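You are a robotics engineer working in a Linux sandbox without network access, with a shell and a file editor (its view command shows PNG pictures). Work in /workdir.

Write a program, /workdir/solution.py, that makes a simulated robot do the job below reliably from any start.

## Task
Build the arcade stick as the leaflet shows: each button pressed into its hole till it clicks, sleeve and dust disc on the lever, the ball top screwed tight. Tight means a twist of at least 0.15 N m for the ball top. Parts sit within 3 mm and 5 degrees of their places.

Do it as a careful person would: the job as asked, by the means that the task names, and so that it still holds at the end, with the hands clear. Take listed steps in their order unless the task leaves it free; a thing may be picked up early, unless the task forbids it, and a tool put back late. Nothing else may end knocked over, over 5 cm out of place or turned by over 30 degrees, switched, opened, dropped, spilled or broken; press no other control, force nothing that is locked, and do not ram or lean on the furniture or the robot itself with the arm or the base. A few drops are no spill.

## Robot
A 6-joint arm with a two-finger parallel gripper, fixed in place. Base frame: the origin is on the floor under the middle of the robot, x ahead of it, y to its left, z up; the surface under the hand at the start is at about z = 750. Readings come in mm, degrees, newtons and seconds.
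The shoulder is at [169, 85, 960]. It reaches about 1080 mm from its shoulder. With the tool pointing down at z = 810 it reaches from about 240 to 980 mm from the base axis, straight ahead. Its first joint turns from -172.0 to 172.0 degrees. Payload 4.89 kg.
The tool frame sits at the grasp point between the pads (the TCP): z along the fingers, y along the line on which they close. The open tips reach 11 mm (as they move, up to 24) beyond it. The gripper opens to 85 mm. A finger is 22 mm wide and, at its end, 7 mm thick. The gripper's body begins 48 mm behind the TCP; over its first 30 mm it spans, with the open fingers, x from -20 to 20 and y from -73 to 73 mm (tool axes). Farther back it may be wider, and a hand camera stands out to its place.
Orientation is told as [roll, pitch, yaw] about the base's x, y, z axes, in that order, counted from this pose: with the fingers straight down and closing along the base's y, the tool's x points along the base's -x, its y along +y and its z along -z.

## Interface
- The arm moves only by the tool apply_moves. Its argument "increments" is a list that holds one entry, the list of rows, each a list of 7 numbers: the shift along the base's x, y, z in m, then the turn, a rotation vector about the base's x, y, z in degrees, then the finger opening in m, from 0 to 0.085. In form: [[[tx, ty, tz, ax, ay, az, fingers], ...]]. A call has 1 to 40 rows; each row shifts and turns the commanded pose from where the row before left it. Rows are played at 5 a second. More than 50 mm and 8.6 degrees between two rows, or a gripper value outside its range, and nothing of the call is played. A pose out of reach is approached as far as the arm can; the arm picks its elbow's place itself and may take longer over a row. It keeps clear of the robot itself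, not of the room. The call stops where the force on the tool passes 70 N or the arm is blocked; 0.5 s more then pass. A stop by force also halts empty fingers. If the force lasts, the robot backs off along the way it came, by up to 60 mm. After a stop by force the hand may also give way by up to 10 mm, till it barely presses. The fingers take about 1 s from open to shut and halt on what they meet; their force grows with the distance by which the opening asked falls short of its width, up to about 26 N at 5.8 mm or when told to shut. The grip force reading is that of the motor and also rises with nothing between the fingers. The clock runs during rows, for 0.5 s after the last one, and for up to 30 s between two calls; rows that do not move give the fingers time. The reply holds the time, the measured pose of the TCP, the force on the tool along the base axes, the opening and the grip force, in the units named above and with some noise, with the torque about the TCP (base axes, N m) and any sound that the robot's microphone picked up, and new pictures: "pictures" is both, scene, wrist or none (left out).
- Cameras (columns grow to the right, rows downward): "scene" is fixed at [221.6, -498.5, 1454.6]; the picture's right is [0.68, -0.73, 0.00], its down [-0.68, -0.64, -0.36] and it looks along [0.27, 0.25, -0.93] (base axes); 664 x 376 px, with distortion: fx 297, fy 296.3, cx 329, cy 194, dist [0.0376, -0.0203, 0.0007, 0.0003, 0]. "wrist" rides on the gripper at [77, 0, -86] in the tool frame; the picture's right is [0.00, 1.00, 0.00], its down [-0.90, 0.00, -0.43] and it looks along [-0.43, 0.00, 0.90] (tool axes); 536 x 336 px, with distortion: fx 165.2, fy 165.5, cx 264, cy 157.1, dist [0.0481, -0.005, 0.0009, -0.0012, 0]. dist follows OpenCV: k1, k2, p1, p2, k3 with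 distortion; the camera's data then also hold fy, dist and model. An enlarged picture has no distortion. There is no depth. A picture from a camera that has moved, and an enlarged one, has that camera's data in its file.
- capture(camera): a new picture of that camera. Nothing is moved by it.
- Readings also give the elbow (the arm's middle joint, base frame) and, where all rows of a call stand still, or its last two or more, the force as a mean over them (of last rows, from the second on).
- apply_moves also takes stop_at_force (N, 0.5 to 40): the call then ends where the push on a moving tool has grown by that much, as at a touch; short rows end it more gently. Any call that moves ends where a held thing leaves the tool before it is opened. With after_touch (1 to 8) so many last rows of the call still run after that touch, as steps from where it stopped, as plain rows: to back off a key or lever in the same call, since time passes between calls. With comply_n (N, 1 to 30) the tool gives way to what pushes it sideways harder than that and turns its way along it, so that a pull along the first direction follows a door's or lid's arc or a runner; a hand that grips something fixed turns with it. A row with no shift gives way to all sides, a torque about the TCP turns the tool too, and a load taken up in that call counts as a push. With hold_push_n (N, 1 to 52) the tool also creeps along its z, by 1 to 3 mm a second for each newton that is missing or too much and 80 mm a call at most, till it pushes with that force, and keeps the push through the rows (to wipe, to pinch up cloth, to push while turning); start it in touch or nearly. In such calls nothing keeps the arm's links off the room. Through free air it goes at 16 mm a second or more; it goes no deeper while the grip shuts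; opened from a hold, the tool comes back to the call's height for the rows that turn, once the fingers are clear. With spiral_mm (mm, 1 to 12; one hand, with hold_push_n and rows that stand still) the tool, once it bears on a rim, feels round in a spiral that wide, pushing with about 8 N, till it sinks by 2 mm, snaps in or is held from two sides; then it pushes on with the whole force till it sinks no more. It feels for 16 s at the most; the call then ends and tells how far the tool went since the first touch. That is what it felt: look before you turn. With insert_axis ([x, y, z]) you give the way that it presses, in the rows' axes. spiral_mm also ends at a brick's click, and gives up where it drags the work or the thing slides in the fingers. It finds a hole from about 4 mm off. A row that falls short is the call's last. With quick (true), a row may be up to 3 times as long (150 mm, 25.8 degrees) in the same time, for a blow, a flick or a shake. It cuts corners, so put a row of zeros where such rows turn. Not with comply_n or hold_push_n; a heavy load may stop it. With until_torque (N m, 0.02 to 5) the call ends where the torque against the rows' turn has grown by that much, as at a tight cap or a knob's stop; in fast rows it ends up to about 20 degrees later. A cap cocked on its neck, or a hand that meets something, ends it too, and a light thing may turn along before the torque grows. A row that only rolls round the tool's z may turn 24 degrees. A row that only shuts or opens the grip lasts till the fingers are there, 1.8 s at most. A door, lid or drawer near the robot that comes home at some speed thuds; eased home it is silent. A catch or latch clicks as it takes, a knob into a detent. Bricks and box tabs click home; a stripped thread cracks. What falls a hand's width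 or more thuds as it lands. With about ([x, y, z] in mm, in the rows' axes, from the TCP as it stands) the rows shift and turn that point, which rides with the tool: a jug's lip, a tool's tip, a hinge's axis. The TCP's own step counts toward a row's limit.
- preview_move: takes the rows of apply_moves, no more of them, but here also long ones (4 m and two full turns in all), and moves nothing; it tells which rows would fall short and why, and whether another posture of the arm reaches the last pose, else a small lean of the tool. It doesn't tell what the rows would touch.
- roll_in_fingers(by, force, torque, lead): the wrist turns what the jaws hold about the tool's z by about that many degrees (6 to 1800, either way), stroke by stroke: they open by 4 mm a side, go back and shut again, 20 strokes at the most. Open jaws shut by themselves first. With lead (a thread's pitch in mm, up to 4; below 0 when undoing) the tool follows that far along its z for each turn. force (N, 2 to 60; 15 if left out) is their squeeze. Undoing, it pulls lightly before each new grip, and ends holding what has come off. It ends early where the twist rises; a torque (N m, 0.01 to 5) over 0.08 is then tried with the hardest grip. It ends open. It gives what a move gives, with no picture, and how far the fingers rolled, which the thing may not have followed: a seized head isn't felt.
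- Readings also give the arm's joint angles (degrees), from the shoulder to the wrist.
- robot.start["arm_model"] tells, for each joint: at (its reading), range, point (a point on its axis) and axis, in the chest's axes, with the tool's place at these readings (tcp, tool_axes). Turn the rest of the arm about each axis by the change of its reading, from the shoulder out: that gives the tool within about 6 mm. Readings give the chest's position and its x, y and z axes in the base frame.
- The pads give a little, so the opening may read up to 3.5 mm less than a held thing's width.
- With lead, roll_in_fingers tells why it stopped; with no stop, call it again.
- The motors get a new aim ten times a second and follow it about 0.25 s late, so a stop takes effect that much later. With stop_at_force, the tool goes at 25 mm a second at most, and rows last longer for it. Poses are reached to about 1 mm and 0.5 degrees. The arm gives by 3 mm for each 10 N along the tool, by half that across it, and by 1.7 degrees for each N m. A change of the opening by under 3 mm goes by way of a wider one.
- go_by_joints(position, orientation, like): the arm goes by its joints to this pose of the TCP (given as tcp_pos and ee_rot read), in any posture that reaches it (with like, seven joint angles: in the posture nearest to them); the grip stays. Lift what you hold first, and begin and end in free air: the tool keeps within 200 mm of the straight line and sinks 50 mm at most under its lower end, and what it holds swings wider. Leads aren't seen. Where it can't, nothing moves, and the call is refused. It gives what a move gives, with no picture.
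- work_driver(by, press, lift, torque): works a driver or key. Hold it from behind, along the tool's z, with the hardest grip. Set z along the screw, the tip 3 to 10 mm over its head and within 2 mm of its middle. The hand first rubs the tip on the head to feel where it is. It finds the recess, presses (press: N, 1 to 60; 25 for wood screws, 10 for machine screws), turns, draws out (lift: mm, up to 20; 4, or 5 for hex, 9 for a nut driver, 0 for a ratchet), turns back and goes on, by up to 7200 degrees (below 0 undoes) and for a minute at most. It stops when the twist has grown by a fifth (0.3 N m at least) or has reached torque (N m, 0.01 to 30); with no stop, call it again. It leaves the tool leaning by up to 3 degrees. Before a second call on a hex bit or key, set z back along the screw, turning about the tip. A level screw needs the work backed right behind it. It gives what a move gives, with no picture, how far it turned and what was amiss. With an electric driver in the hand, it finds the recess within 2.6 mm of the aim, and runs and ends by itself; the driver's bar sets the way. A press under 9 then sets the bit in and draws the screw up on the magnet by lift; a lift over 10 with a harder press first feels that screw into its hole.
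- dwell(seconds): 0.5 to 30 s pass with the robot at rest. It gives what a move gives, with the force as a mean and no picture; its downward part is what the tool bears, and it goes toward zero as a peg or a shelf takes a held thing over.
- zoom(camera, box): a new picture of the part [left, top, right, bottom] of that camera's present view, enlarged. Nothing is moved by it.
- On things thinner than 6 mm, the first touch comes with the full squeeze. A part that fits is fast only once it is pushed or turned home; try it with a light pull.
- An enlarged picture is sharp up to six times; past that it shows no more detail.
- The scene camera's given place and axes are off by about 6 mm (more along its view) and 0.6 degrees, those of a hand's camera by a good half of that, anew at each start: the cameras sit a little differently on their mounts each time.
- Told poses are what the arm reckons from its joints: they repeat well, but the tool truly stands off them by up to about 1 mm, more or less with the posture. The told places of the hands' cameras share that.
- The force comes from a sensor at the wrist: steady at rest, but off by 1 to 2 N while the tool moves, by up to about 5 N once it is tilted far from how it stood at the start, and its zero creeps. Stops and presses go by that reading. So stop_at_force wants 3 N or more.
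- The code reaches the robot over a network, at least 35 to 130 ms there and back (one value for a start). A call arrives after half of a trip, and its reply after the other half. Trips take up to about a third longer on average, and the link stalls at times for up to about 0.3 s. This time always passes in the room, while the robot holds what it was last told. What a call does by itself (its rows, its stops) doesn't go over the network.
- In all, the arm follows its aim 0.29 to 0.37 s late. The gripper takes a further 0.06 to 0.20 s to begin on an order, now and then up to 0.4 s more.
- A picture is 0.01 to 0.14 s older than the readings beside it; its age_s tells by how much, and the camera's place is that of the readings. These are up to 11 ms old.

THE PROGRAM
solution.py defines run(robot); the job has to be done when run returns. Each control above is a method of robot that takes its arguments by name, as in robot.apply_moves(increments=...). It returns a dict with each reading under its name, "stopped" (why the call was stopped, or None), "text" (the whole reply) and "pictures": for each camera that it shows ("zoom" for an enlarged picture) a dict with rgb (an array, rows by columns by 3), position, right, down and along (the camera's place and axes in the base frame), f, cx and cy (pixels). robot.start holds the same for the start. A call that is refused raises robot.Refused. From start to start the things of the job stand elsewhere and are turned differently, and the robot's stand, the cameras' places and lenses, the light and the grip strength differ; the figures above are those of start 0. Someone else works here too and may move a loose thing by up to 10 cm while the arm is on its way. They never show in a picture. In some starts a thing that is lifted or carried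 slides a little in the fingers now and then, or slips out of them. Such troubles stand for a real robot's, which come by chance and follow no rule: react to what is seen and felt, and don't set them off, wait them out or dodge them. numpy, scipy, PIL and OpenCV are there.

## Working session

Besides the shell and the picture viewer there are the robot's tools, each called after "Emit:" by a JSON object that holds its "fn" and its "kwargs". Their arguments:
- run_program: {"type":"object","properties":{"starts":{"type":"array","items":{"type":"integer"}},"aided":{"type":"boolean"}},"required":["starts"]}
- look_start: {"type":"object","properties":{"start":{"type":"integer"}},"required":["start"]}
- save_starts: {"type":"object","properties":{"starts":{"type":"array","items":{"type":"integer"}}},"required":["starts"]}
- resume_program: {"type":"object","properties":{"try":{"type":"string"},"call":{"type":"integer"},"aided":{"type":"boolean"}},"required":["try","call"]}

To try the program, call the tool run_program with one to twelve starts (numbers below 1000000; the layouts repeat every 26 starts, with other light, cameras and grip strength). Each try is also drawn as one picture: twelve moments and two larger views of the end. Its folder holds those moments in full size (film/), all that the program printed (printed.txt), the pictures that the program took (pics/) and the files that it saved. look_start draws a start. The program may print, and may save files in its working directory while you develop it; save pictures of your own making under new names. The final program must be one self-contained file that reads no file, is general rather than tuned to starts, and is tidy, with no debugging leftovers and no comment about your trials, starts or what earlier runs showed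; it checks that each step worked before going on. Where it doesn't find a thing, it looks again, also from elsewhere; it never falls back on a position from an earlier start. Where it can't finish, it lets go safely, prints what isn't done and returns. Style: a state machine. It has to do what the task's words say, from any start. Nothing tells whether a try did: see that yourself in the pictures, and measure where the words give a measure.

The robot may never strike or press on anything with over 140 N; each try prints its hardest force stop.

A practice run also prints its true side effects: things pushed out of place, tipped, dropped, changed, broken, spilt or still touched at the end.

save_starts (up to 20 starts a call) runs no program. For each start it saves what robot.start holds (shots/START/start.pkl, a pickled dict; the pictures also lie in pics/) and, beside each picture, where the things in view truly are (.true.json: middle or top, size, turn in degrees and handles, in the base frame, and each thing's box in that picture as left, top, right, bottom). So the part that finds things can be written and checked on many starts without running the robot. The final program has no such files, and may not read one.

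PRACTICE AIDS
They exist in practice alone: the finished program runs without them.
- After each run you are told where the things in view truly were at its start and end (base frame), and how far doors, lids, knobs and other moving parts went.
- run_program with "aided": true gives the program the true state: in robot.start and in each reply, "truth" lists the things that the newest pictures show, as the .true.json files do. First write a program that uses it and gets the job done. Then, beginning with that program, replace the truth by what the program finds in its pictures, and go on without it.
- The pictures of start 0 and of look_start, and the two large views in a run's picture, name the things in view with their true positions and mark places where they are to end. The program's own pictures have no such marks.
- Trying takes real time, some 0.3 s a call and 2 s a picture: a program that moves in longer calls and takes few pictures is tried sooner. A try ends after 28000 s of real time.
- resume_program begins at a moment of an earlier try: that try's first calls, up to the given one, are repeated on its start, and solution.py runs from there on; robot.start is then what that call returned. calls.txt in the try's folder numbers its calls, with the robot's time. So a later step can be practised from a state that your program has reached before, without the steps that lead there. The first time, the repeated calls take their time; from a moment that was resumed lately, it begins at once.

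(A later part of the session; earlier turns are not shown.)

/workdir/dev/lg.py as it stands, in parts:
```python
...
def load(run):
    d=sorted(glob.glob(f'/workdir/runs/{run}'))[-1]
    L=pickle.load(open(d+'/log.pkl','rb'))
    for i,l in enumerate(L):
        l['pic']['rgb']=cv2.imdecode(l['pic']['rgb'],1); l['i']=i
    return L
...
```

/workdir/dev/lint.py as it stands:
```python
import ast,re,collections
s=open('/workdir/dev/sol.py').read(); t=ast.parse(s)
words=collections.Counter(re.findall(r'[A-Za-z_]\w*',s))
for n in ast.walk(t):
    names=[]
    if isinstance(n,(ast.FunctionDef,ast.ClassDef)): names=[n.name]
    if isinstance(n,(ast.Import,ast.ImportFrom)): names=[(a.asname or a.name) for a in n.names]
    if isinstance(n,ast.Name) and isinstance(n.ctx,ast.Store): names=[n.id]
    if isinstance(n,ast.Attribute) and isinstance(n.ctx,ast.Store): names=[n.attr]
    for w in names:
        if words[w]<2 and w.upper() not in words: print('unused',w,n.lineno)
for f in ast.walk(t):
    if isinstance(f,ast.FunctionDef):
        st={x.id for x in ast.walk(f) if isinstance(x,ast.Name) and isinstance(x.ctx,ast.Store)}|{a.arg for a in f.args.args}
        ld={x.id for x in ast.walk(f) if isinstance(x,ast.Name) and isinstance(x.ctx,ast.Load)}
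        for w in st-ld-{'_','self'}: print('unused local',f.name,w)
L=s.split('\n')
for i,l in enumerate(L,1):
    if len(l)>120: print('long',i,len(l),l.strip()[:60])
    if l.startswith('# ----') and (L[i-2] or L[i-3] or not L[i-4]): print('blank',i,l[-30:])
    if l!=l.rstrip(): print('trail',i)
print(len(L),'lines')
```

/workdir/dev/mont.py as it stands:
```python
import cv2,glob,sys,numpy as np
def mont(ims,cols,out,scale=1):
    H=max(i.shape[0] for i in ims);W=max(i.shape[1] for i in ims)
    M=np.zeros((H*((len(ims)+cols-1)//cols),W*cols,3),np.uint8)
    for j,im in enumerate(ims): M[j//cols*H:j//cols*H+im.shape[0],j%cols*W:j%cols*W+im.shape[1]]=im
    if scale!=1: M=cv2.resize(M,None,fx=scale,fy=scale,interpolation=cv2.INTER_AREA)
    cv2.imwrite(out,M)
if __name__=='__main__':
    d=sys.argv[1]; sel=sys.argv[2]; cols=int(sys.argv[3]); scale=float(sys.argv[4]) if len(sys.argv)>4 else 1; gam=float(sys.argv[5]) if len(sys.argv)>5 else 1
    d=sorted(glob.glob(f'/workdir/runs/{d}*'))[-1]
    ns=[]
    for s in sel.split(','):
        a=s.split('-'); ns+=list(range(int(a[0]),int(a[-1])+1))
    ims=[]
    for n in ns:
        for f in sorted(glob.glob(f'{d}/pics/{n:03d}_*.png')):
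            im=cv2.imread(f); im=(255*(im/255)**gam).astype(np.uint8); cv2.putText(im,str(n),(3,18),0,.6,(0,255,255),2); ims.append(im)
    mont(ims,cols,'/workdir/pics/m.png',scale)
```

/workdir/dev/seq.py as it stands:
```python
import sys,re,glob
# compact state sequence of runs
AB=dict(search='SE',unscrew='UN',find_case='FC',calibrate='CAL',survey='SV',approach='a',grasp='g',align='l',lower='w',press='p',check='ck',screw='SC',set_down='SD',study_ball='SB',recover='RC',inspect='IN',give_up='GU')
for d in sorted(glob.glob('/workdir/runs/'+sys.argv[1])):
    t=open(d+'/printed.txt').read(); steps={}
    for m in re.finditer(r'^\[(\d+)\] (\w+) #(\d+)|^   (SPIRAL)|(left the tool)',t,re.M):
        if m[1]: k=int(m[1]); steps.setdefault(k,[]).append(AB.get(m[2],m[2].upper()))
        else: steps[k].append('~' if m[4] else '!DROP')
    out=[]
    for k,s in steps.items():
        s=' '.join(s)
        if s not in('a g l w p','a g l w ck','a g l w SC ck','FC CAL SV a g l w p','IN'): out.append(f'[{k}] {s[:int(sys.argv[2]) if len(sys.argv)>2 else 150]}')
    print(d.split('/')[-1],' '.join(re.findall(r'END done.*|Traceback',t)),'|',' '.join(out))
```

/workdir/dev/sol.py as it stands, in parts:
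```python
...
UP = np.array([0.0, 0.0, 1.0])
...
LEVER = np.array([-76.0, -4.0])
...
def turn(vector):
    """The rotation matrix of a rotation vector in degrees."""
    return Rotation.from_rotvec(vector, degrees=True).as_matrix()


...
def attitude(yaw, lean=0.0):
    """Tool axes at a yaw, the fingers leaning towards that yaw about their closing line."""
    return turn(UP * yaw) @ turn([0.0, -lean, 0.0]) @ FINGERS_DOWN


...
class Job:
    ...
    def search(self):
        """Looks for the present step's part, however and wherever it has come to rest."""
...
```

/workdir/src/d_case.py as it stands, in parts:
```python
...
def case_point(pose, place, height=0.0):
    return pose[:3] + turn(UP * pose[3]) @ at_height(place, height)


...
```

Emit:
{"fn": "run_program", "kwargs": {"starts": [156,157,158,161,162,164,165,166,169,170,175,176]}}

```text
start 156: the program ran to its end; ended at 785 s after 369 calls; force stops 0; side effects: none; picture: runs/031_start156/film.png
truly, at the start (base frame, mm): arcade stick case middle [525.0, -362.0, 792.0], turned -135.0 degrees; lever sleeve middle [635.0, -190.0, 762.0], turned -47.0 degrees; dust disc middle [585.0, -584.0, 764.0], turned -133.0 degrees; blue arcade button middle [578.0, -493.0, 766.0], turned -132.0 degrees; red arcade button middle [733.0, -212.0, 766.0], turned -69.0 degrees; yellow arcade button middle [820.0, -287.0, 766.0], turned 83.0 degrees; green arcade button middle [769.0, -384.0, 766.0], turned 109.0 degrees; red arcade button middle [532.0, -540.0, 766.0], turned 19.0 degrees; yellow arcade button middle [615.0, -458.0, 766.0], turned 50.0 degrees; green arcade button middle [729.0, -476.0, 766.0], turned -42.0 degrees; blue arcade button middle [714.0, -347.0, 766.0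], turned 13.0 degrees; small white button middle [664.0, -393.0, 764.0], turned 78.0 degrees; small white button middle [669.0, -542.0, 764.0], turned -159.0 degrees; ball top middle [547.0, -626.0, 772.0], turned -133.0 degrees; thumb nut middle [356.0, -457.0, 756.0], turned -135.0 degrees; thumb nut middle [392.0, -492.0, 756.0], turned -135.0 degrees
truly, at the end (base frame, mm): arcade stick case middle [525.0, -362.0, 792.0], turned -135.0 degrees; lever sleeve middle [576.0, -305.0, 812.0], turned -64.0 degrees; dust disc middle [575.0, -305.0, 801.0], turned -135.0 degrees; blue arcade button middle [543.0, -358.0, 792.0], turned -162.0 degrees; red arcade button middle [516.0, -331.0, 792.0], turned 169.0 degrees; yellow arcade button middle [499.0, -365.0, 792.0], turned 80.0 degrees; green arcade button middle [470.0, -438.0, 792.0], turned 108.0 degrees; red arcade button middle [526.0, -392.0, 792.0], turned 18.0 degrees; yellow arcade button middle [501.0, -417.0, 792.0], turned 135.0 degrees; green arcade button middle [474.0, -390.0, 792.0], turned -100.0 degrees; blue arcade button middle [443.0, -411.0, 792.0], turned 9.0 degrees; small white button middle [553.0, -419.0, 793.0], turned 77.0 degrees; small white button middle [528.0, -444.0, 793.0], turned 149.0 degrees; ball top middle [576.0, -305.0, 842.0], turned -151.0 degrees; round cell middle [436.0, -548.0, 764.0], turned -135.0 degrees; thumb nut middle [392.0, -492.0, 756.0], turned -135.0 degrees

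start 157: the program ran to its end; ended at 1012 s after 449 calls; force stops 0; side effects: none; picture: runs/031_start157/film.png
truly, at the start (base frame, mm): arcade stick case middle [335.0, -473.0, 792.0], turned -87.0 degrees; lever sleeve middle [343.0, -726.0, 762.0], turned -114.0 degrees; dust disc middle [261.0, -772.0, 764.0], turned 180.0 degrees; blue arcade button middle [315.0, -650.0, 766.0], turned -174.0 degrees; red arcade button middle [675.0, -722.0, 766.0], turned -60.0 degrees; yellow arcade button middle [546.0, -774.0, 766.0], turned 13.0 degrees; green arcade button middle [483.0, -687.0, 766.0], turned 131.0 degrees; red arcade button middle [274.0, -706.0, 766.0], turned 13.0 degrees; yellow arcade button middle [397.0, -655.0, 766.0], turned 2.0 degrees; green arcade button middle [441.0, -775.0, 766.0], turned 22.0 degrees; blue arcade button middle [606.0, -663.0, 766.0], turned 71.0 degrees; small white button middle [474.0, -499.0, 764.0], turned -76.0 degrees; small white button middle [399.0, -718.0, 764.0], turned 52.0 degrees; ball top middle [151.0, -755.0, 766.0], turned 47.0 degrees
truly, at the end (base frame, mm): arcade stick case middle [335.0, -473.0, 792.0], turned -87.0 degrees; dust disc middle [327.0, -397.0, 801.0], turned -170.0 degrees; blue arcade button middle [344.0, -456.0, 792.0], turned -172.0 degrees; red arcade button middle [306.0, -458.0, 792.0], turned -72.0 degrees; yellow arcade button middle [320.0, -494.0, 792.0], turned -48.0 degrees; green arcade button middle [355.0, -564.0, 792.0], turned 134.0 degrees; red arcade button middle [358.0, -491.0, 792.0], turned 7.0 degrees; yellow arcade button middle [360.0, -527.0, 792.0], turned -59.0 degrees; green arcade button middle [322.0, -529.0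, 792.0], turned 62.0 degrees; blue arcade button middle [317.0, -566.0, 792.0], turned 121.0 degrees; small white button middle [396.0, -489.0, 793.0], turned -84.0 degrees; small white button middle [398.0, -525.0, 793.0], turned 52.0 degrees; ball top middle [327.0, -397.0, 842.0], turned 143.0 degrees; thumb nut middle [179.0, -525.0, 756.0], turned 180.0 degrees; thumb nut middle [179.0, -575.0, 756.0], turned 180.0 degrees; thumb nut middle [129.0, -525.0, 756.0], turned 180.0 degrees

start 158: the program ran to its end; ended at 891 s after 426 calls; force stops 0; side effects: none; picture: runs/031_start158/film.png
truly, at the start (base frame, mm): arcade stick case middle [341.0, 454.0, 792.0], turned 136.0 degrees; lever sleeve middle [730.0, 548.0, 762.0], turned -75.0 degrees; dust disc middle [645.0, 601.0, 764.0], turned -51.0 degrees; blue arcade button middle [486.0, 505.0, 766.0], turned -57.0 degrees; red arcade button middle [506.0, 758.0, 766.0], turned 123.0 degrees; yellow arcade button middle [271.0, 754.0, 766.0], turned -17.0 degrees; green arcade button middle [414.0, 776.0, 766.0], turned -41.0 degrees; red arcade button middle [536.0, 449.0, 766.0], turned 146.0 degrees; yellow arcade button middle [275.0, 678.0, 766.0], turned -129.0 degrees; green arcade button middle [551.0, 700.0, 766.0], turned -109.0 degrees; blue arcade button middle [404.0, 583.0, 766.0], turned 12.0 degrees; small white button middle [365.0, 670.0, 764.0], turned -4.0 degrees; small white button middle [335.0, 731.0, 764.0], turned 40.0 degrees; ball top middle [520.0, 602.0, 767.0], turned -138.0 degrees
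truly, at the end (base frame, mm): arcade stick case middle [341.0, 454.0, 792.0], turned 136.0 degrees; dust disc middle [399.0, 404.0, 801.0], turned -50.0 degrees; blue arcade button middle [291.0, 534.0, 792.0], turned -54.0 degrees; red arcade button middle [372.0, 463.0, 792.0], turned 94.0 degrees; yellow arcade button middle [338.0, 479.0, 792.0], turned -56.0 degrees; green arcade button middle [312.0, 504.0, 792.0], turned -15.0 degrees; red arcade button middle [312.0, 452.0, 792.0], turned 142.0 degrees; yellow arcade button middle [286.0, 477.0, 792.0], turned -111.0 degrees; green arcade button middle [264.0, 507.0, 792.0], turned -109.0 degrees; blue arcade button middle [346.0, 435.0, 792.0], turned -47.0 degrees; small white button middle [259.0, 449.0, 793.0], turned 46.0 degrees; small white button middle [285.0, 424.0, 793.0], turned 38.0 degrees; ball top middle [399.0, 404.0, 842.0], turned -156.0 degrees; thumb nut middle [528.0, 356.0, 756.0], turned -45.0 degrees; thumb nut middle [563.0, 392.0, 756.0], turned -45.0 degrees; round cell middle [619.0, 436.0, 764.0], turned -45.0 degrees

start 161: the program ran to its end; ended at 783 s after 369 calls; force stops 0; side effects: none; picture: runs/031_start161/film.png
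truly, at the start (base frame, mm): arcade stick case middle [534.0, 320.0, 792.0], turned -169.0 degrees; lever sleeve middle [603.0, 508.0, 762.0], turned -164.0 degrees; dust disc middle [832.0, 263.0, 764.0], turned -83.0 degrees; blue arcade button middle [760.0, 318.0, 766.0], turned -95.0 degrees; red arcade button middle [849.0, 621.0, 766.0], turned -1.0 degrees; yellow arcade button middle [824.0, 566.0, 766.0], turned 3.0 degrees; green arcade button middle [768.0, 661.0, 766.0], turned 16.0 degrees; red arcade button middle [763.0, 253.0, 766.0], turned 41.0 degrees; yellow arcade button middle [742.0, 393.0, 766.0], turned -15.0 degrees; green arcade button middle [721.0, 455.0, 766.0], turned -85.0 degrees; blue arcade button middle [803.0, 497.0, 766.0], turned -179.0 degrees; small white button middle [798.0, 373.0, 764.0], turned -91.0 degrees; small white button middle [646.0, 494.0, 764.0], turned -27.0 degrees; ball top middle [839.0, 206.0, 772.0], turned -83.0 degrees; thumb nut middle [575.0, 179.0, 756.0], turned -90.0 degrees; thumb nut middle [625.0, 179.0, 756.0], turned -90.0 degrees
truly, at the end (base frame, mm): arcade stick case middle [534.0, 320.0, 792.0], turned -169.0 degrees; lever sleeve middle [608.0, 338.0, 812.0], turned -167.0 degrees; dust disc middle [608.0, 338.0, 801.0], turned -82.0 degrees; blue arcade button middle [551.0, 313.0, 792.0], turned -96.0 degrees; red arcade button middle [544.0, 350.0, 792.0], turned 30.0 degrees; yellow arcade button middle [511.0, 332.0, 792.0], turned -44.0 degrees; green arcade button middle [476.0, 325.0, 792.0], turned 165.0 degrees; red arcade button middle [518.0, 294.0, 792.0], turned 78.0 degrees; yellow arcade button middle [483.0, 288.0, 792.0], turned -65.0 degrees; green arcade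 button middle [446.0, 288.0, 792.0], turned -88.0 degrees; blue arcade button middle [439.0, 325.0, 792.0], turned -128.0 degrees; small white button middle [490.0, 250.0, 793.0], turned -94.0 degrees; small white button middle [525.0, 257.0, 793.0], turned -28.0 degrees; ball top middle [608.0, 338.0, 842.0], turned -103.0 degrees; thumb nut middle [575.0, 179.0, 756.0], turned -90.0 degrees; thumb nut middle [625.0, 179.0, 756.0], turned -90.0 degrees

start 162: the program ran to its end; ended at 874 s after 421 calls; force stops 0; side effects: none; picture: runs/031_start162/film.png
truly, at the start (base frame, mm): arcade stick case middle [433.0, 527.0, 792.0], turned -44.0 degrees; lever sleeve middle [624.0, 652.0, 762.0], turned -84.0 degrees; dust disc middle [644.0, 589.0, 764.0], turned -45.0 degrees; blue arcade button middle [587.0, 558.0, 766.0], turned -139.0 degrees; red arcade button middle [261.0, 691.0, 766.0], turned -3.0 degrees; yellow arcade button middle [373.0, 712.0, 766.0], turned -172.0 degrees; green arcade button middle [441.0, 795.0, 766.0], turned 62.0 degrees; red arcade button middle [513.0, 661.0, 766.0], turned -177.0 degrees; yellow arcade button middle [585.0, 678.0, 766.0], turned -21.0 degrees; green arcade button middle [314.0, 641.0, 766.0], turned -112.0 degrees; blue arcade button middle [454.0, 706.0, 766.0], turned -157.0 degrees; small white button middle [519.0, 739.0, 764.0], turned 20.0 degrees; small white button middle [341.0, 779.0, 764.0], turned -124.0 degrees; ball top middle [669.0, 502.0, 767.0], turned 43.0 degrees; thumb nut middle [528.0, 356.0, 756.0], turned -45.0 degrees; thumb nut middle [563.0, 392.0, 756.0], turned -45.0 degrees
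truly, at the end (base frame, mm): arcade stick case middle [433.0, 527.0, 792.0], turned -43.0 degrees; dust disc middle [375.0, 576.0, 801.0], turned -46.0 degrees; blue arcade button middle [428.0, 545.0, 792.0], turned 179.0 degrees; red arcade button middle [402.0, 518.0, 792.0], turned -127.0 degrees; yellow arcade button middle [489.0, 505.0, 792.0], turned -140.0 degrees; green arcade button middle [463.0, 477.0, 792.0], turned -3.0 degrees; red arcade button middle [463.0, 529.0, 792.0], turned 133.0 degrees; yellow arcade button middle [436.0, 502.0, 792.0], turned 36.0 degrees; green arcade button middle [510.0, 475.0, 792.0], turned -152.0 degrees; blue arcade button middle [484.0, 447.0, 792.0], turned -156.0 degrees; small white button middle [515.0, 532.0, 793.0], turned -13.0 degrees; small white button middle [489.0, 557.0, 793.0], turned -123.0 degrees; ball top middle [375.0, 577.0, 842.0], turned 14.0 degrees; round cell middle [619.0, 436.0, 764.0], turned -45.0 degrees; thumb nut middle [563.0, 392.0, 756.0], turned -45.0 degrees; round cell middle [646.0, 463.0, 764.0], turned 135.0 degrees

start 164: the program ran to its end; ended at 867 s after 431 calls; force stops 0; side effects: none; picture: runs/031_start164/film.png
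truly, at the start (base frame, mm): arcade stick case middle [504.0, 396.0, 792.0], turned -83.0 degrees; lever sleeve middle [711.0, 443.0, 762.0], turned -110.0 degrees; dust disc middle [772.0, 311.0, 764.0], turned -90.0 degrees; blue arcade button middle [633.0, 561.0, 766.0], turned -21.0 degrees; yellow arcade button middle [699.0, 559.0, 766.0], turned -6.0 degrees; green arcade button middle [650.0, 455.0, 766.0], turned 21.0 degrees; red arcade button middle [714.0, 353.0, 766.0], turned 98.0 degrees; yellow arcade button middle [634.0, 395.0, 766.0], turned 88.0 degrees; green arcade button middle [777.0, 581.0, 766.0], turned 125.0 degrees; blue arcade button middle [621.0, 657.0, 766.0], turned -23.0 degrees; small white button middle [755.0, 523.0, 764.0], turned -156.0 degrees; small white button middle [576.0, 592.0, 764.0], turned 114.0 degrees; ball top middle [653.0, 330.0, 767.0], turned -145.0 degrees; thumb nut middle [525.0, 229.0, 756.0], turned -90.0 degrees; thumb nut middle [525.0, 179.0, 756.0], turned -90.0 degrees; thumb nut middle [575.0, 229.0, 756.0], turned -90.0 degrees
truly, at the end (base frame, mm): arcade stick case middle [503.0, 396.0, 792.0], turned -83.0 degrees; dust disc middle [490.0, 471.0, 801.0], turned -67.0 degrees; blue arcade button middle [511.0, 413.0, 792.0], turned 40.0 degrees; red arcade button middle [473.0, 408.0, 792.0], turned -28.0 degrees; yellow arcade button middle [490.0, 374.0, 792.0], turned -7.0 degrees; green arcade button middle [530.0, 306.0, 792.0], turned 23.0 degrees; red arcade button middle [528.0, 379.0, 792.0], turned 38.0 degrees; yellow arcade button middle [532.0, 343.0, 792.0], turned 122.0 degrees; green arcade button middle [495.0, 338.0, 792.0], turned 74.0 degrees; blue arcade button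 middle [492.0, 301.0, 792.0], turned -82.0 degrees; small white button middle [565.0, 384.0, 793.0], turned -152.0 degrees; small white button middle [570.0, 348.0, 793.0], turned 140.0 degrees; ball top middle [489.0, 470.0, 842.0], turned -163.0 degrees; thumb nut middle [525.0, 229.0, 756.0], turned -90.0 degrees; thumb nut middle [575.0, 229.0, 756.0], turned -90.0 degrees; round cell middle [646.0, 221.0, 764.0], turned -90.0 degrees

start 165: the program ran to its end; ended at 969 s after 455 calls; force stops 0; side effects: none; picture: runs/031_start165/film.png
truly, at the start (base frame, mm): arcade stick case middle [215.0, -544.0, 792.0], turned 90.0 degrees; lever sleeve middle [594.0, -692.0, 762.0], turned 39.0 degrees; dust disc middle [165.0, -785.0, 764.0], turned -179.0 degrees; blue arcade button middle [337.0, -574.0, 766.0], turned -119.0 degrees; red arcade button middle [343.0, -450.0, 766.0], turned -2.0 degrees; yellow arcade button middle [494.0, -654.0, 766.0], turned -123.0 degrees; green arcade button middle [299.0, -708.0, 766.0], turned -75.0 degrees; red arcade button middle [184.0, -717.0, 766.0], turned -41.0 degrees; yellow arcade button middle [392.0, -621.0, 766.0], turned -82.0 degrees; green arcade button middle [383.0, -791.0, 766.0], turned -68.0 degrees; blue arcade button middle [416.0, -700.0, 766.0], turned 89.0 degrees; small white button middle [311.0, -787.0, 764.0], turned 90.0 degrees; small white button middle [438.0, -785.0, 764.0], turned 16.0 degrees; ball top middle [258.0, -772.0, 767.0], turned 20.0 degrees; fume fan leaflet middle [-100.0, -929.0, 883.0], turned 180.0 degrees; filter frame middle [-100.0, -765.0, 756.0], turned 175.0 degrees
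truly, at the end (base frame, mm): arcade stick case middle [215.0, -544.0, 792.0], turned 90.0 degrees; lever sleeve middle [219.0, -620.0, 812.0], turned 34.0 degrees; dust disc middle [219.0, -620.0, 801.0], turned 155.0 degrees; blue arcade button middle [238.0, -452.0, 792.0], turned -132.0 degrees; red arcade button middle [193.0, -524.0, 792.0], turned 16.0 degrees; yellow arcade button middle [193.0, -488.0, 792.0], turned 166.0 degrees; green arcade button middle [200.0, -452.0, 792.0], turned -75.0 degrees; red arcade button middle [243.0, -560.0, 792.0], turned 16.0 degrees; yellow arcade button middle [231.0, -524.0, 792.0], turned -82.0 degrees; green arcade button middle [231.0, -488.0, 792.0], turned -75.0 degrees; blue arcade button middle [205.0, -560.0, 792.0], turned 86.0 degrees; small white button middle [155.0, -524.0, 793.0], turned 91.0 degrees; small white button middle [155.0, -488.0, 793.0], turned 16.0 degrees; ball top middle [219.0, -620.0, 842.0], turned 0.0 degrees; thumb nut middle [79.0, -575.0, 756.0], turned 180.0 degrees; thumb nut middle [79.0, -525.0, 756.0], turned 180.0 degrees

start 166: the program ran to its end; ended at 925 s after 430 calls; force stops 0; side effects: none; picture: runs/031_start166/film.png
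truly, at the start (base frame, mm): arcade stick case middle [566.0, -286.0, 792.0], turned -136.0 degrees; lever sleeve middle [788.0, -357.0, 762.0], turned -138.0 degrees; dust disc middle [666.0, -509.0, 764.0], turned -146.0 degrees; blue arcade button middle [738.0, -111.0, 766.0], turned -42.0 degrees; red arcade button middle [818.0, -259.0, 766.0], turned -130.0 degrees; yellow arcade button middle [839.0, -321.0, 766.0], turned -126.0 degrees; green arcade button middle [720.0, -338.0, 766.0], turned -30.0 degrees; red arcade button middle [623.0, -420.0, 766.0], turned -15.0 degrees; yellow arcade button middle [764.0, -219.0, 766.0], turned -146.0 degrees; green arcade button middle [705.0, -182.0, 766.0], turned 127.0 degrees; blue arcade button middle [773.0, -311.0, 766.0], turned 132.0 degrees; small white button middle [746.0, -410.0, 764.0], turned 162.0 degrees; small white button middle [809.0, -171.0, 764.0], turned 5.0 degrees; ball top middle [685.0, -394.0, 767.0], turned -60.0 degrees; thumb nut middle [392.0, -422.0, 756.0], turned -135.0 degrees; thumb nut middle [427.0, -386.0, 756.0], turned -135.0 degrees
truly, at the end (base frame, mm): arcade stick case middle [566.0, -286.0, 792.0], turned -136.0 degrees; dust disc middle [617.0, -230.0, 801.0], turned -146.0 degrees; blue arcade button middle [484.0, -334.0, 792.0], turned -112.0 degrees; red arcade button middle [558.0, -255.0, 792.0], turned 0.0 degrees; yellow arcade button middle [540.0, -288.0, 792.0], turned -96.0 degrees; green arcade button middle [515.0, -314.0, 792.0], turned -6.0 degrees; red arcade button middle [567.0, -316.0, 792.0], turned 34.0 degrees; yellow arcade button middle [541.0, -341.0, 792.0], turned -111.0 degrees; green arcade button middle [511.0, -361.0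, 792.0], turned 114.0 degrees; blue arcade button middle [584.0, -282.0, 792.0], turned 71.0 degrees; small white button middle [594.0, -343.0, 793.0], turned 160.0 degrees; small white button middle [568.0, -368.0, 793.0], turned 7.0 degrees; ball top middle [617.0, -230.0, 842.0], turned -40.0 degrees; thumb nut middle [462.0, -422.0, 756.0], turned -135.0 degrees; round cell middle [507.0, -477.0, 764.0], turned -135.0 degrees; thumb nut middle [427.0, -386.0, 756.0], turned -135.0 degrees

start 169: the program ran to its end; ended at 1002 s after 478 calls; force stops 0; side effects: none; picture: runs/031_start169/film.png
truly, at the start (base frame, mm): arcade stick case middle [500.0, 620.0, 792.0], turned 70.0 degrees; lever sleeve middle [419.0, 422.0, 762.0], turned -114.0 degrees; dust disc middle [722.0, 411.0, 764.0], turned -90.0 degrees; blue arcade button middle [652.0, 452.0, 766.0], turned -86.0 degrees; red arcade button middle [643.0, 832.0, 766.0], turned -174.0 degrees; yellow arcade button middle [695.0, 734.0, 766.0], turned 101.0 degrees; green arcade button middle [659.0, 569.0, 766.0], turned 21.0 degrees; red arcade button middle [659.0, 395.0, 766.0], turned 58.0 degrees; yellow arcade button middle [696.0, 507.0, 766.0], turned 79.0 degrees; green arcade button middle [729.0, 621.0, 766.0], turned -170.0 degrees; blue arcade button middle [671.0, 626.0, 766.0], turned 168.0 degrees; small white button middle [729.0, 564.0, 764.0], turned -160.0 degrees; small white button middle [536.0, 379.0, 764.0], turned -97.0 degrees; ball top middle [730.0, 309.0, 767.0], turned 3.0 degrees; thumb nut middle [475.0, 329.0, 756.0], turned -90.0 degrees; thumb nut middle [475.0, 279.0, 756.0], turned -90.0 degrees
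truly, at the end (base frame, mm): arcade stick case middle [500.0, 620.0, 792.0], turned 70.0 degrees; dust disc middle [478.0, 547.0, 801.0], turned -90.0 degrees; blue arcade button middle [553.0, 698.0, 792.0], turned -113.0 degrees; red arcade button middle [521.0, 595.0, 792.0], turned -124.0 degrees; yellow arcade button middle [522.0, 633.0, 792.0], turned 82.0 degrees; green arcade button middle [517.0, 711.0, 792.0], turned 20.0 degrees; red arcade button middle [486.0, 646.0, 792.0], turned 58.0 degrees; yellow arcade button middle [498.0, 680.0, 792.0], turned 76.0 degrees; green arcade button middle [534.0, 667.0, 792.0], turned -158.0 degrees; blue arcade button middle [485.0, 608.0, 792.0], turned -160.0 degrees; small white button middle [463.0, 692.0, 793.0], turned -130.0 degrees; small white button middle [450.0, 659.0, 793.0], turned -95.0 degrees; ball top middle [478.0, 547.0, 842.0], turned -3.0 degrees; arcade stick leaflet middle [883.0, 593.0, 883.0], turned -92.0 degrees; thumb nut middle [525.0, 329.0, 756.0], turned -90.0 degrees; lever parts holder middle [722.0, 400.0, 757.0], turned -90.0 degrees

start 170: the program ran to its end; ended at 998 s after 454 calls; force stops 0; side effects: none; picture: runs/031_start170/film.png
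truly, at the start (base frame, mm): arcade stick case middle [588.0, 107.0, 792.0], turned -86.0 degrees; lever sleeve middle [785.0, 221.0, 762.0], turned 159.0 degrees; dust disc middle [823.0, 12.0, 764.0], turned -88.0 degrees; blue arcade button middle [736.0, 57.0, 766.0], turned -90.0 degrees; red arcade button middle [752.0, 293.0, 766.0], turned -28.0 degrees; yellow arcade button middle [815.0, 175.0, 766.0], turned -171.0 degrees; green arcade button middle [833.0, 370.0, 766.0], turned 147.0 degrees; red arcade button middle [751.0, 1.0, 766.0], turned 118.0 degrees; yellow arcade button middle [710.0, 213.0, 766.0], turned 84.0 degrees; green arcade button middle [650.0, 333.0, 766.0], turned 88.0 degrees; blue arcade button middle [842.0, 241.0, 766.0], turned 127.0 degrees; small white button middle [663.0, 270.0, 764.0], turned -79.0 degrees; small white button middle [742.0, 106.0, 764.0], turned -111.0 degrees; ball top middle [853.0, -98.0, 766.0], turned -26.0 degrees; thumb nut middle [575.0, -121.0, 756.0], turned -90.0 degrees; thumb nut middle [575.0, -71.0, 756.0], turned -90.0 degrees
truly, at the end (base frame, mm): arcade stick case middle [588.0, 107.0, 792.0], turned -85.0 degrees; lever sleeve middle [577.0, 182.0, 812.0], turned 164.0 degrees; dust disc middle [577.0, 183.0, 801.0], turned -87.0 degrees; blue arcade button middle [596.0, 124.0, 792.0], turned -131.0 degrees; red arcade button middle [611.0, 89.0, 792.0], turned 9.0 degrees; yellow arcade button middle [573.0, 86.0, 792.0], turned -174.0 degrees; green arcade button middle [576.0, 50.0, 792.0], turned 45.0 degrees; red arcade button middle [559.0, 121.0, 792.0], turned 101.0 degrees; yellow arcade button middle [614.0, 53.0, 792.0], turned 124.0 degrees; green arcade button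 middle [610.0, 17.0, 792.0], turned 45.0 degrees; blue arcade button middle [572.0, 13.0, 792.0], turned 126.0 degrees; small white button middle [649.0, 92.0, 793.0], turned -79.0 degrees; small white button middle [652.0, 56.0, 793.0], turned -83.0 degrees; ball top middle [578.0, 182.0, 842.0], turned -14.0 degrees; thumb nut middle [625.0, -71.0, 756.0], turned -90.0 degrees; thumb nut middle [575.0, -71.0, 756.0], turned -90.0 degrees

start 175: the program ran to its end; ended at 1106 s after 524 calls; force stops 0; side effects: none; picture: runs/031_start175/film.png
truly, at the start (base frame, mm): arcade stick case middle [422.0, 293.0, 792.0], turned 22.0 degrees; lever sleeve middle [725.0, 337.0, 762.0], turned 112.0 degrees; dust disc middle [722.0, 211.0, 764.0], turned -90.0 degrees; blue arcade button middle [658.0, 259.0, 766.0], turned -80.0 degrees; red arcade button middle [632.0, 386.0, 766.0], turned 40.0 degrees; yellow arcade button middle [613.0, 577.0, 766.0], turned 179.0 degrees; green arcade button middle [729.0, 523.0, 766.0], turned 121.0 degrees; red arcade button middle [643.0, 199.0, 766.0], turned 35.0 degrees; yellow arcade button middle [608.0, 312.0, 766.0], turned 96.0 degrees; green arcade button middle [619.0, 449.0, 766.0], turned 166.0 degrees; blue arcade button middle [676.0, 645.0, 766.0], turned 6.0 degrees; small white button middle [692.0, 443.0, 764.0], turned -84.0 degrees; small white button middle [678.0, 307.0, 764.0], turned -85.0 degrees; ball top middle [708.0, 100.0, 766.0], turned 86.0 degrees; thumb nut middle [475.0, 129.0, 756.0], turned -90.0 degrees; thumb nut middle [525.0, 129.0, 756.0], turned -90.0 degrees
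truly, at the end (base frame, mm): arcade stick case middle [422.0, 292.0, 792.0], turned 22.0 degrees; lever sleeve middle [353.0, 260.0, 812.0], turned 113.0 degrees; dust disc middle [353.0, 260.0, 801.0], turned -85.0 degrees; blue arcade button middle [404.0, 296.0, 792.0], turned -77.0 degrees; red arcade button middle [418.0, 261.0, 792.0], turned 94.0 degrees; yellow arcade button middle [447.0, 285.0, 792.0], turned 150.0 degrees; green arcade button middle [480.0, 299.0, 792.0], turned 135.0 degrees; red arcade button middle [432.0, 320.0, 792.0], turned 34.0 degrees; yellow arcade button middle [466.0, 334.0, 792.0], turned 56.0 degrees; green arcade button middle [502.0, 341.0, 792.0], turned 165.0 degrees; blue arcade button middle [516.0, 306.0, 792.0], turned 19.0 degrees; small white button middle [418.0, 356.0, 793.0], turned -87.0 degrees; small white button middle [452.0, 369.0, 793.0], turned -86.0 degrees; ball top middle [353.0, 260.0, 842.0], turned -75.0 degrees; thumb nut middle [475.0, 129.0, 756.0], turned -90.0 degrees; thumb nut middle [525.0, 129.0, 756.0], turned -90.0 degrees

start 176: the program ran to its end; ended at 1156 s after 536 calls; force stops 0; side effects: none; picture: runs/031_start176/film.png
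truly, at the start (base frame, mm): arcade stick case middle [533.0, -346.0, 792.0], turned 52.0 degrees; lever sleeve middle [611.0, -463.0, 762.0], turned -176.0 degrees; dust disc middle [672.0, -583.0, 764.0], turned -134.0 degrees; blue arcade button middle [642.0, -431.0, 766.0], turned -126.0 degrees; red arcade button middle [799.0, -298.0, 766.0], turned 125.0 degrees; yellow arcade button middle [848.0, -243.0, 766.0], turned 38.0 degrees; green arcade button middle [682.0, -475.0, 766.0], turned -129.0 degrees; red arcade button middle [610.0, -532.0, 766.0], turned 14.0 degrees; yellow arcade button middle [625.0, -188.0, 766.0], turned -30.0 degrees; green arcade button middle [834.0, -338.0, 766.0], turned 129.0 degrees; blue arcade button middle [739.0, -393.0, 766.0], turned 130.0 degrees; small white button middle [881.0, -314.0, 764.0], turned 31.0 degrees; small white button middle [770.0, -482.0, 764.0], turned 104.0 degrees; ball top middle [590.0, -657.0, 766.0], turned 149.0 degrees; thumb nut middle [427.0, -457.0, 756.0], turned -135.0 degrees; thumb nut middle [462.0, -492.0, 756.0], turned -135.0 degrees
truly, at the end (base frame, mm): arcade stick case middle [533.0, -346.0, 792.0], turned 52.0 degrees; lever sleeve middle [490.0, -409.0, 812.0], turned -174.0 degrees; dust disc middle [490.0, -409.0, 801.0], turned -133.0 degrees; blue arcade button middle [608.0, -288.0, 792.0], turned -129.0 degrees; red arcade button middle [546.0, -376.0, 792.0], turned 74.0 degrees; yellow arcade button middle [558.0, -340.0, 792.0], turned -4.0 degrees; green arcade button middle [578.0, -264.0, 792.0], turned -129.0 degrees; red arcade button middle [528.0, -317.0, 792.0], turned 13.0 degrees; yellow arcade button middle [550.0, -288.0, 792.0], turned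 -51.0 degrees; green arcade button middle [580.0, -312.0, 792.0], turned -12.0 degrees; blue arcade button middle [516.0, -353.0, 792.0], turned 81.0 degrees; small white button middle [520.0, -265.0, 793.0], turned 63.0 degrees; small white button middle [498.0, -294.0, 793.0], turned 101.0 degrees; ball top middle [490.0, -409.0, 842.0], turned 99.0 degrees; thumb nut middle [462.0, -492.0, 756.0], turned -135.0 degrees; thumb nut middle [427.0, -457.0, 756.0], turned -135.0 degrees
```

```bash
cd /workdir; cp -r src bak/src_f; python3 dev/seq.py '031*' 260; grep -c "torque asked" runs/031_*/printed.txt | tr '\n' ' '; grep -h "Not " runs/031_*/printed.txt
```

```text
031_start156 END done 13 calls 369 pics 71 t 784.4 | [12] a a g l w SC ck
031_start157 END done 13 calls 449 pics 87 t 1011.9 | [6] a g !DROP RC ck SE a g l w p [12] a a g SD SB a g SD SB a g l w SC ck
031_start158 END done 13 calls 426 pics 77 t 890.5 | [12] a g SD SB a g l w SC ck
031_start161 END done 13 calls 369 pics 73 t 783.1 | [7] a g l l w p [12] a a g l w SC ck
031_start162 END done 13 calls 421 pics 80 t 873.8 | [0] FC CAL SV a SE a g l w p [12] a g SD SB a g l w SC ck
031_start164 END done 13 calls 431 pics 75 t 866.4 | [11] a g l w ~ ck [12] a g SD SB a g l w SC ck
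031_start165 END done 13 calls 455 pics 89 t 968.8 | [5] a g RC !DROP RC ck SE a g l w p [11] a g l !DROP RC ck SE a g l w !DROP RC ck [12] a g SD SB a g l w SC ck
031_start166 END done 13 calls 430 pics 80 t 924.4 | [2] a SE a g l w p [12] a g SD SB a g l w SC ck
031_start169 END done 13 calls 478 pics 89 t 1001.6 | [12] a g SD SB a g SD SB a g l w SC ck
031_start170 END done 13 calls 454 pics 84 t 997.8 | [12] a a g SD SB a g SD SB a g SD SB a g l w SC ck
031_start175 END done 13 calls 524 pics 98 t 1105.9 | [5] a SE a g l w p [11] a g l w ~ l SD a g l l l w ck [12] a a g SD SB a g SD SB a g l w SC ck
031_start176 END done 13 calls 536 pics 98 t 1155.5 | [7] a g RC !DROP RC ck SE a g a g SD SE a g SD a a g l w p [9] a a g l w p [12] a a g SD SB a g SD SB a g l w SC ck
runs/031_start156/printed.txt:1 runs/031_start157/printed.txt:1 runs/031_start158/printed.txt:1 runs/031_start161/printed.txt:1 runs/031_start162/printed.txt:1 runs/031_start164/printed.txt:1 runs/031_start165/printed.txt:1 runs/031_start166/printed.txt:1 runs/031_start169/printed.txt:1 runs/031_start170/printed.txt:1 runs/031_start175/printed.txt:1 runs/031_start176/printed.txt:1 
```

View /workdir/runs/031_start164/film.png

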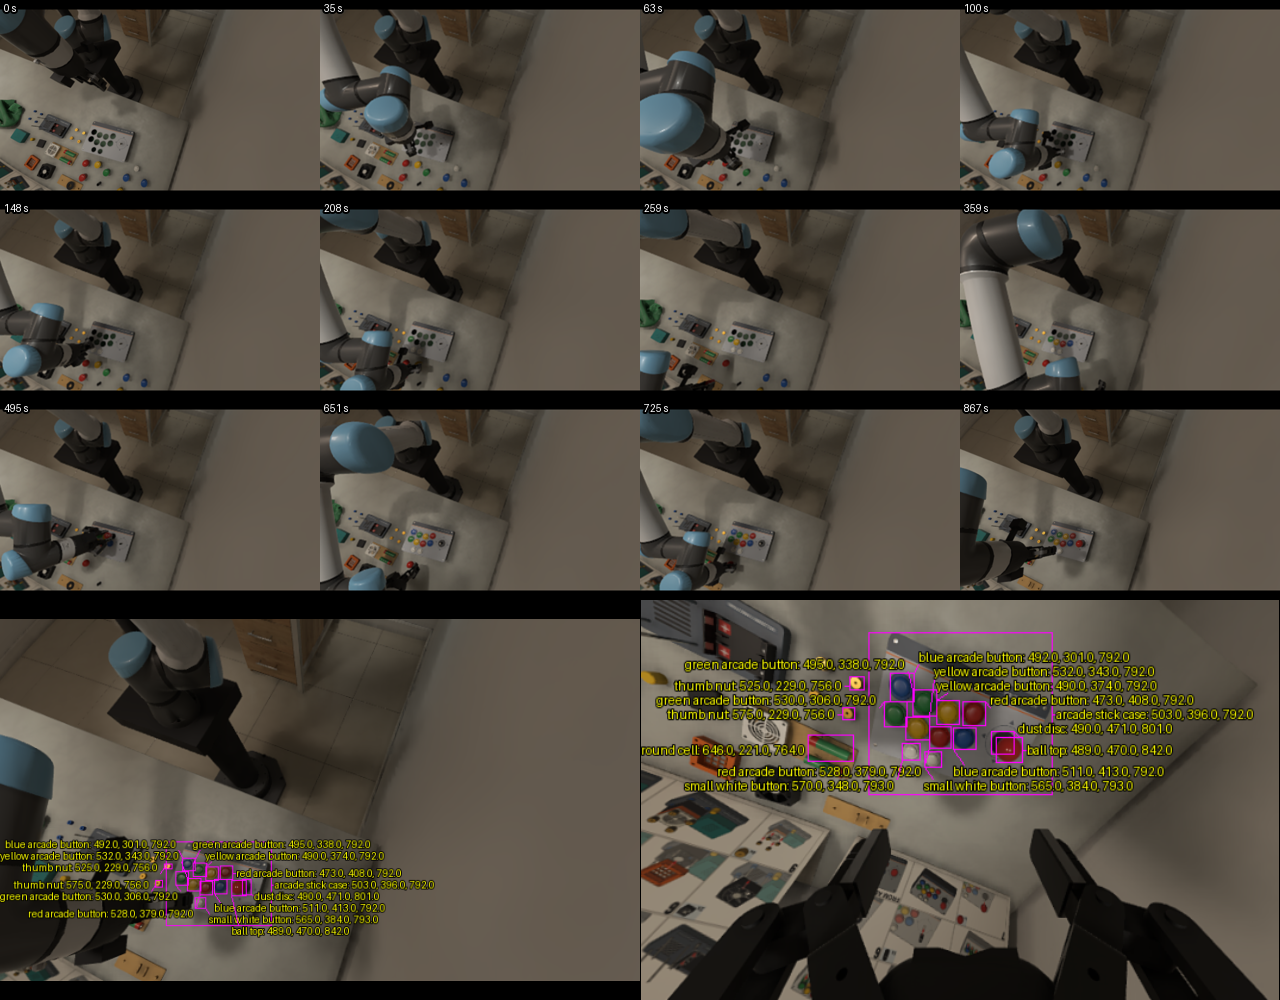

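```bash
cd /workdir/dev && cat > t23.py <<'E'
from lg import *
import os,re
n=0
for d in sorted(glob.glob('/workdir/runs/0[23]*_*')):
    run=os.path.basename(d)
    if not os.path.exists(d+'/log.pkl') or run<'023': continue
    T=open(d+'/printed.txt').read()
    m=re.search(r'    hold \[(.*?)\] up-lean \S+ \S+ w \S+ \[yaw(-?\d+)lean(-?\d+).*\n\[11\] lower #\d+ t=\d+ pic=(\d+)\n(?:   #\d+ appl p=\[(.*?)\].*TOUCH.*\n   SPIRAL.*\n   #\d+ appl p=\[(.*?)\])?',T)
    if not m: continue
    n+=1
    if not m[5]: continue
    L=pickle.load(open(d+'/log.pkl','rb')); l=L[int(m[4])-1]; h=np.array(m[1].split(),float); R=l['R']
    seat=case_point(l['case'],LEVER,25)
    a,b=[(np.array(m[k].split(),float)+R@h-seat) for k in(5,6)]
    F=attitude(float(m[2])); C=turn(UP*l['case'][3])
    print(run,'lean',m[3],'touch',(a@F*[1,1,-1]).round(1),'end',(b@F*[1,1,-1]).round(1),'case',(b@C)[:2].round(1),'z',round(l['case'][2],1),'hold',h)
print(n)
E
python3 t23.py; sed -n '/^\[11\] lower/,/^\[12\]/p' ../runs/031_start175/printed.txt | cut -c1-150 | head -40
```

```text
023_start64 lean 8 touch [-0.4  0.1  0.9] end [  1.1   1.3 -18.2] case [-1.6  0.6] z 800.1 hold [ 2.5 -0.1 17.4]
023_start67 lean 8 touch [-0.3  0.3  1.6] end [  1.9   0.6 -18.4] case [-1.7  1. ] z 800.0 hold [ 1.1 -1.  17.8]
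024_start105 lean 8 touch [-0.3  0.1 -2.9] end [ 0.3  1.3 -4.5] case [-0.1  1.3] z 799.7 hold [ 1.1 -0.3 18.1]
024_start92 lean 0 touch [-0.4  0.9  0.2] end [  0.4  -1.5 -18.2] case [ 1.3 -0.8] z 799.1 hold [ 0.6 -0.6 17.1]
028_start108 lean -51 touch [-0.4 -0.5  0.6] end [ -1.   -0.6 -24.1] case [1.  0.5] z 799.4 hold [-10.4   0.1  22.5]
028_start111 lean 36 touch [ 0.2 -0.2  0.8] end [-0.4 -0.1 -7.8] case [0.4 0.1] z 799.4 hold [10.   1.2 23.2]
029_start128 lean 8 touch [-0.8  0.1  0.5] end [ -1.6  -1.2 -18.6] case [-1.  -1.7] z 800.1 hold [ 0.8  0.2 17.8]
029_start130 lean -0 touch [-0.1  0.4  0.8] end [ -0.5  -1.3 -18.5] case [ 1.4 -0.1] z 798.6 hold [-0.3 -0.9 17.5]
029_start133 lean 0 touch [-0.3 -0.1 -2. ] end [-0.6  0.6 -2.6] case [-0.8  0.3] z 799.1 hold [-0.2 -0.3 17.2]
029_start137 lean -0 touch [-0.3  0.7  0.3] end [ -1.6  -0.4 -18.2] case [-1.1 -1.2] z 799.4 hold [ 0.1 -0.2 16.9]
030_start132 lean 0 touch [-0.5  0.1 -3.1] end [-2.5 -0.5 -5.6] case [-0.9 -2.3] z 799.6 hold [ 0.5  0.2 17. ]
030_start135 lean 0 touch [ 0.3 -0.2  0.2] end [  1.4  -2.4 -18.8] case [2.5 1.2] z 800.1 hold [ 0.3 -0.4 17.3]
030_start146 lean -0 touch [-0.5  0.1  0.8] end [ -0.5   1.1 -19.4] case [-0.8  0.8] z 799.6 hold [ 0.  -0.3 17.6]
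031_start164 lean 8 touch [0.1 0.3 0.4] end [  1.2  -0.5 -17.9] case [-0.  -1.3] z 799.7 hold [ 1.3 -0.6 17.5]
031_start175 lean 8 touch [-0.9  0.4 -3.2] end [-0.9 -1.  -3.4] case [ 0.3 -1.3] z 799.8 hold [ 1.3 -1.3 17.9]
62
[11] lower #339 t=624 pic=66
   #349 appl p=[354.  260.8 839.5] w=37.6 F=[-0.2 -0.4  1.5] row 14: TOUCH 
   SPIRAL ['first touch: [-0.1, -1.3, 0.1]']
   #350 appl p=[353.8 259.4 839.3] w=37.6 F=[-0.5  0.6  0.5] row 3: it sank and bears again, or is held from tw 
[11] align #351 t=648 pic=66
      fit_case d=[-0.1 -0.1 -0.2  0.1] share=0.75
      find_held d=[-2.6  3.6  0.2] turn=23.6 share=0.50
    hold [ 1.3 -1.3 17.9] up-lean 8 8.100012173298543 w 37.6 [yaw-6lean8, 4.88]
[11] set_down #354 t=649 pic=68
   #357 appl p=[637.6 355.2 777. ] w=37.6 F=[-0.5 -0.3 -0.3] row 6: TOUCH 
    at [637.3 354.9 822.3] yaw-6lean8
[11] approach #359 t=664 pic=68
      measure disc[637.2 353.4 750.6]t0b0s0.88
    grasp(c1.4 yaw60lean-36 [-10.4   0.   21.6] w38)
[11] grasp #364 t=675 pic=69
   #367 appl p=[639.5 357.2 773.5] w=50.3 F=[ 1.4 -0.6 -0.7] row 19: TOUCH 
    hold [-9.7  0.  21. ] up-lean -36 None w 37.2 
[11] align #370 t=687 pic=69
      fit_case d=[ 0.2 -0.3 -0.1 -0.1] share=0.59
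      find_held d=[ 0.8 -1.   1.4] turn=2.7 share=0.97
    hold [-8.9 -1.  22.4] up-lean -33 None w 37.2 [yaw-6lean8, 4.88]
[11] align #374 t=693 pic=71
      fit_case d=[-0.   0.5  0.4 -0. ] share=0.60
      find_held d=[-0.5  0.1 -0.6] turn=2.6 share=0.99
    hold [-9.4 -1.  21.8] up-lean -31 None w 37.2 [yaw-6lean8, 4.88]
[11] align #377 t=695 pic=73
      fit_case d=[ 0.2 -0.2  0.3  0. ] share=0.64
      find_held d=[ 0.2 -0.4  0.1] turn=-0.0 share=0.98
    hold [-9.2 -1.4 21.9] up-lean -31 None w 37.2 [yaw60lean-31, 0.93]
[11] lower #380 t=697 pic=75
[11] check #384 t=707 pic=75
      fit_case d=[-0.2 -0.  -0.8 -0. ] share=0.83
      fit_outline d=[-0.3 -0.2  0.2] share=0.86
[12] approach #389 t=712 pic=77
```

```bash
cd /workdir && ls && wc -l src/*.py && cat dev/build.sh && python3 dev/lint.py
```

```text
bak
dev
pics
runs
shots
solution.py
src
start0
   47 src/a_head.py
  205 src/b_arm.py
  111 src/c_view.py
  184 src/d_case.py
  341 src/e_parts.py
  308 src/f_plan.py
  604 src/g_job.py
 1800 total
#!/bin/bash
cd /workdir; cat src/*.py > dev/sol.py; python3 -m pyflakes dev/sol.py 2>/dev/null
if [ "$1" = t ]; then (cat dev/sol.py; sed "s/@DROP@/(${2:-0,0})/" dev/trace.py) > solution.py; fi
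if [ "$1" = f ]; then cp dev/sol.py solution.py; fi
blank 366 ------------ edges in pictures
1801 lines
```

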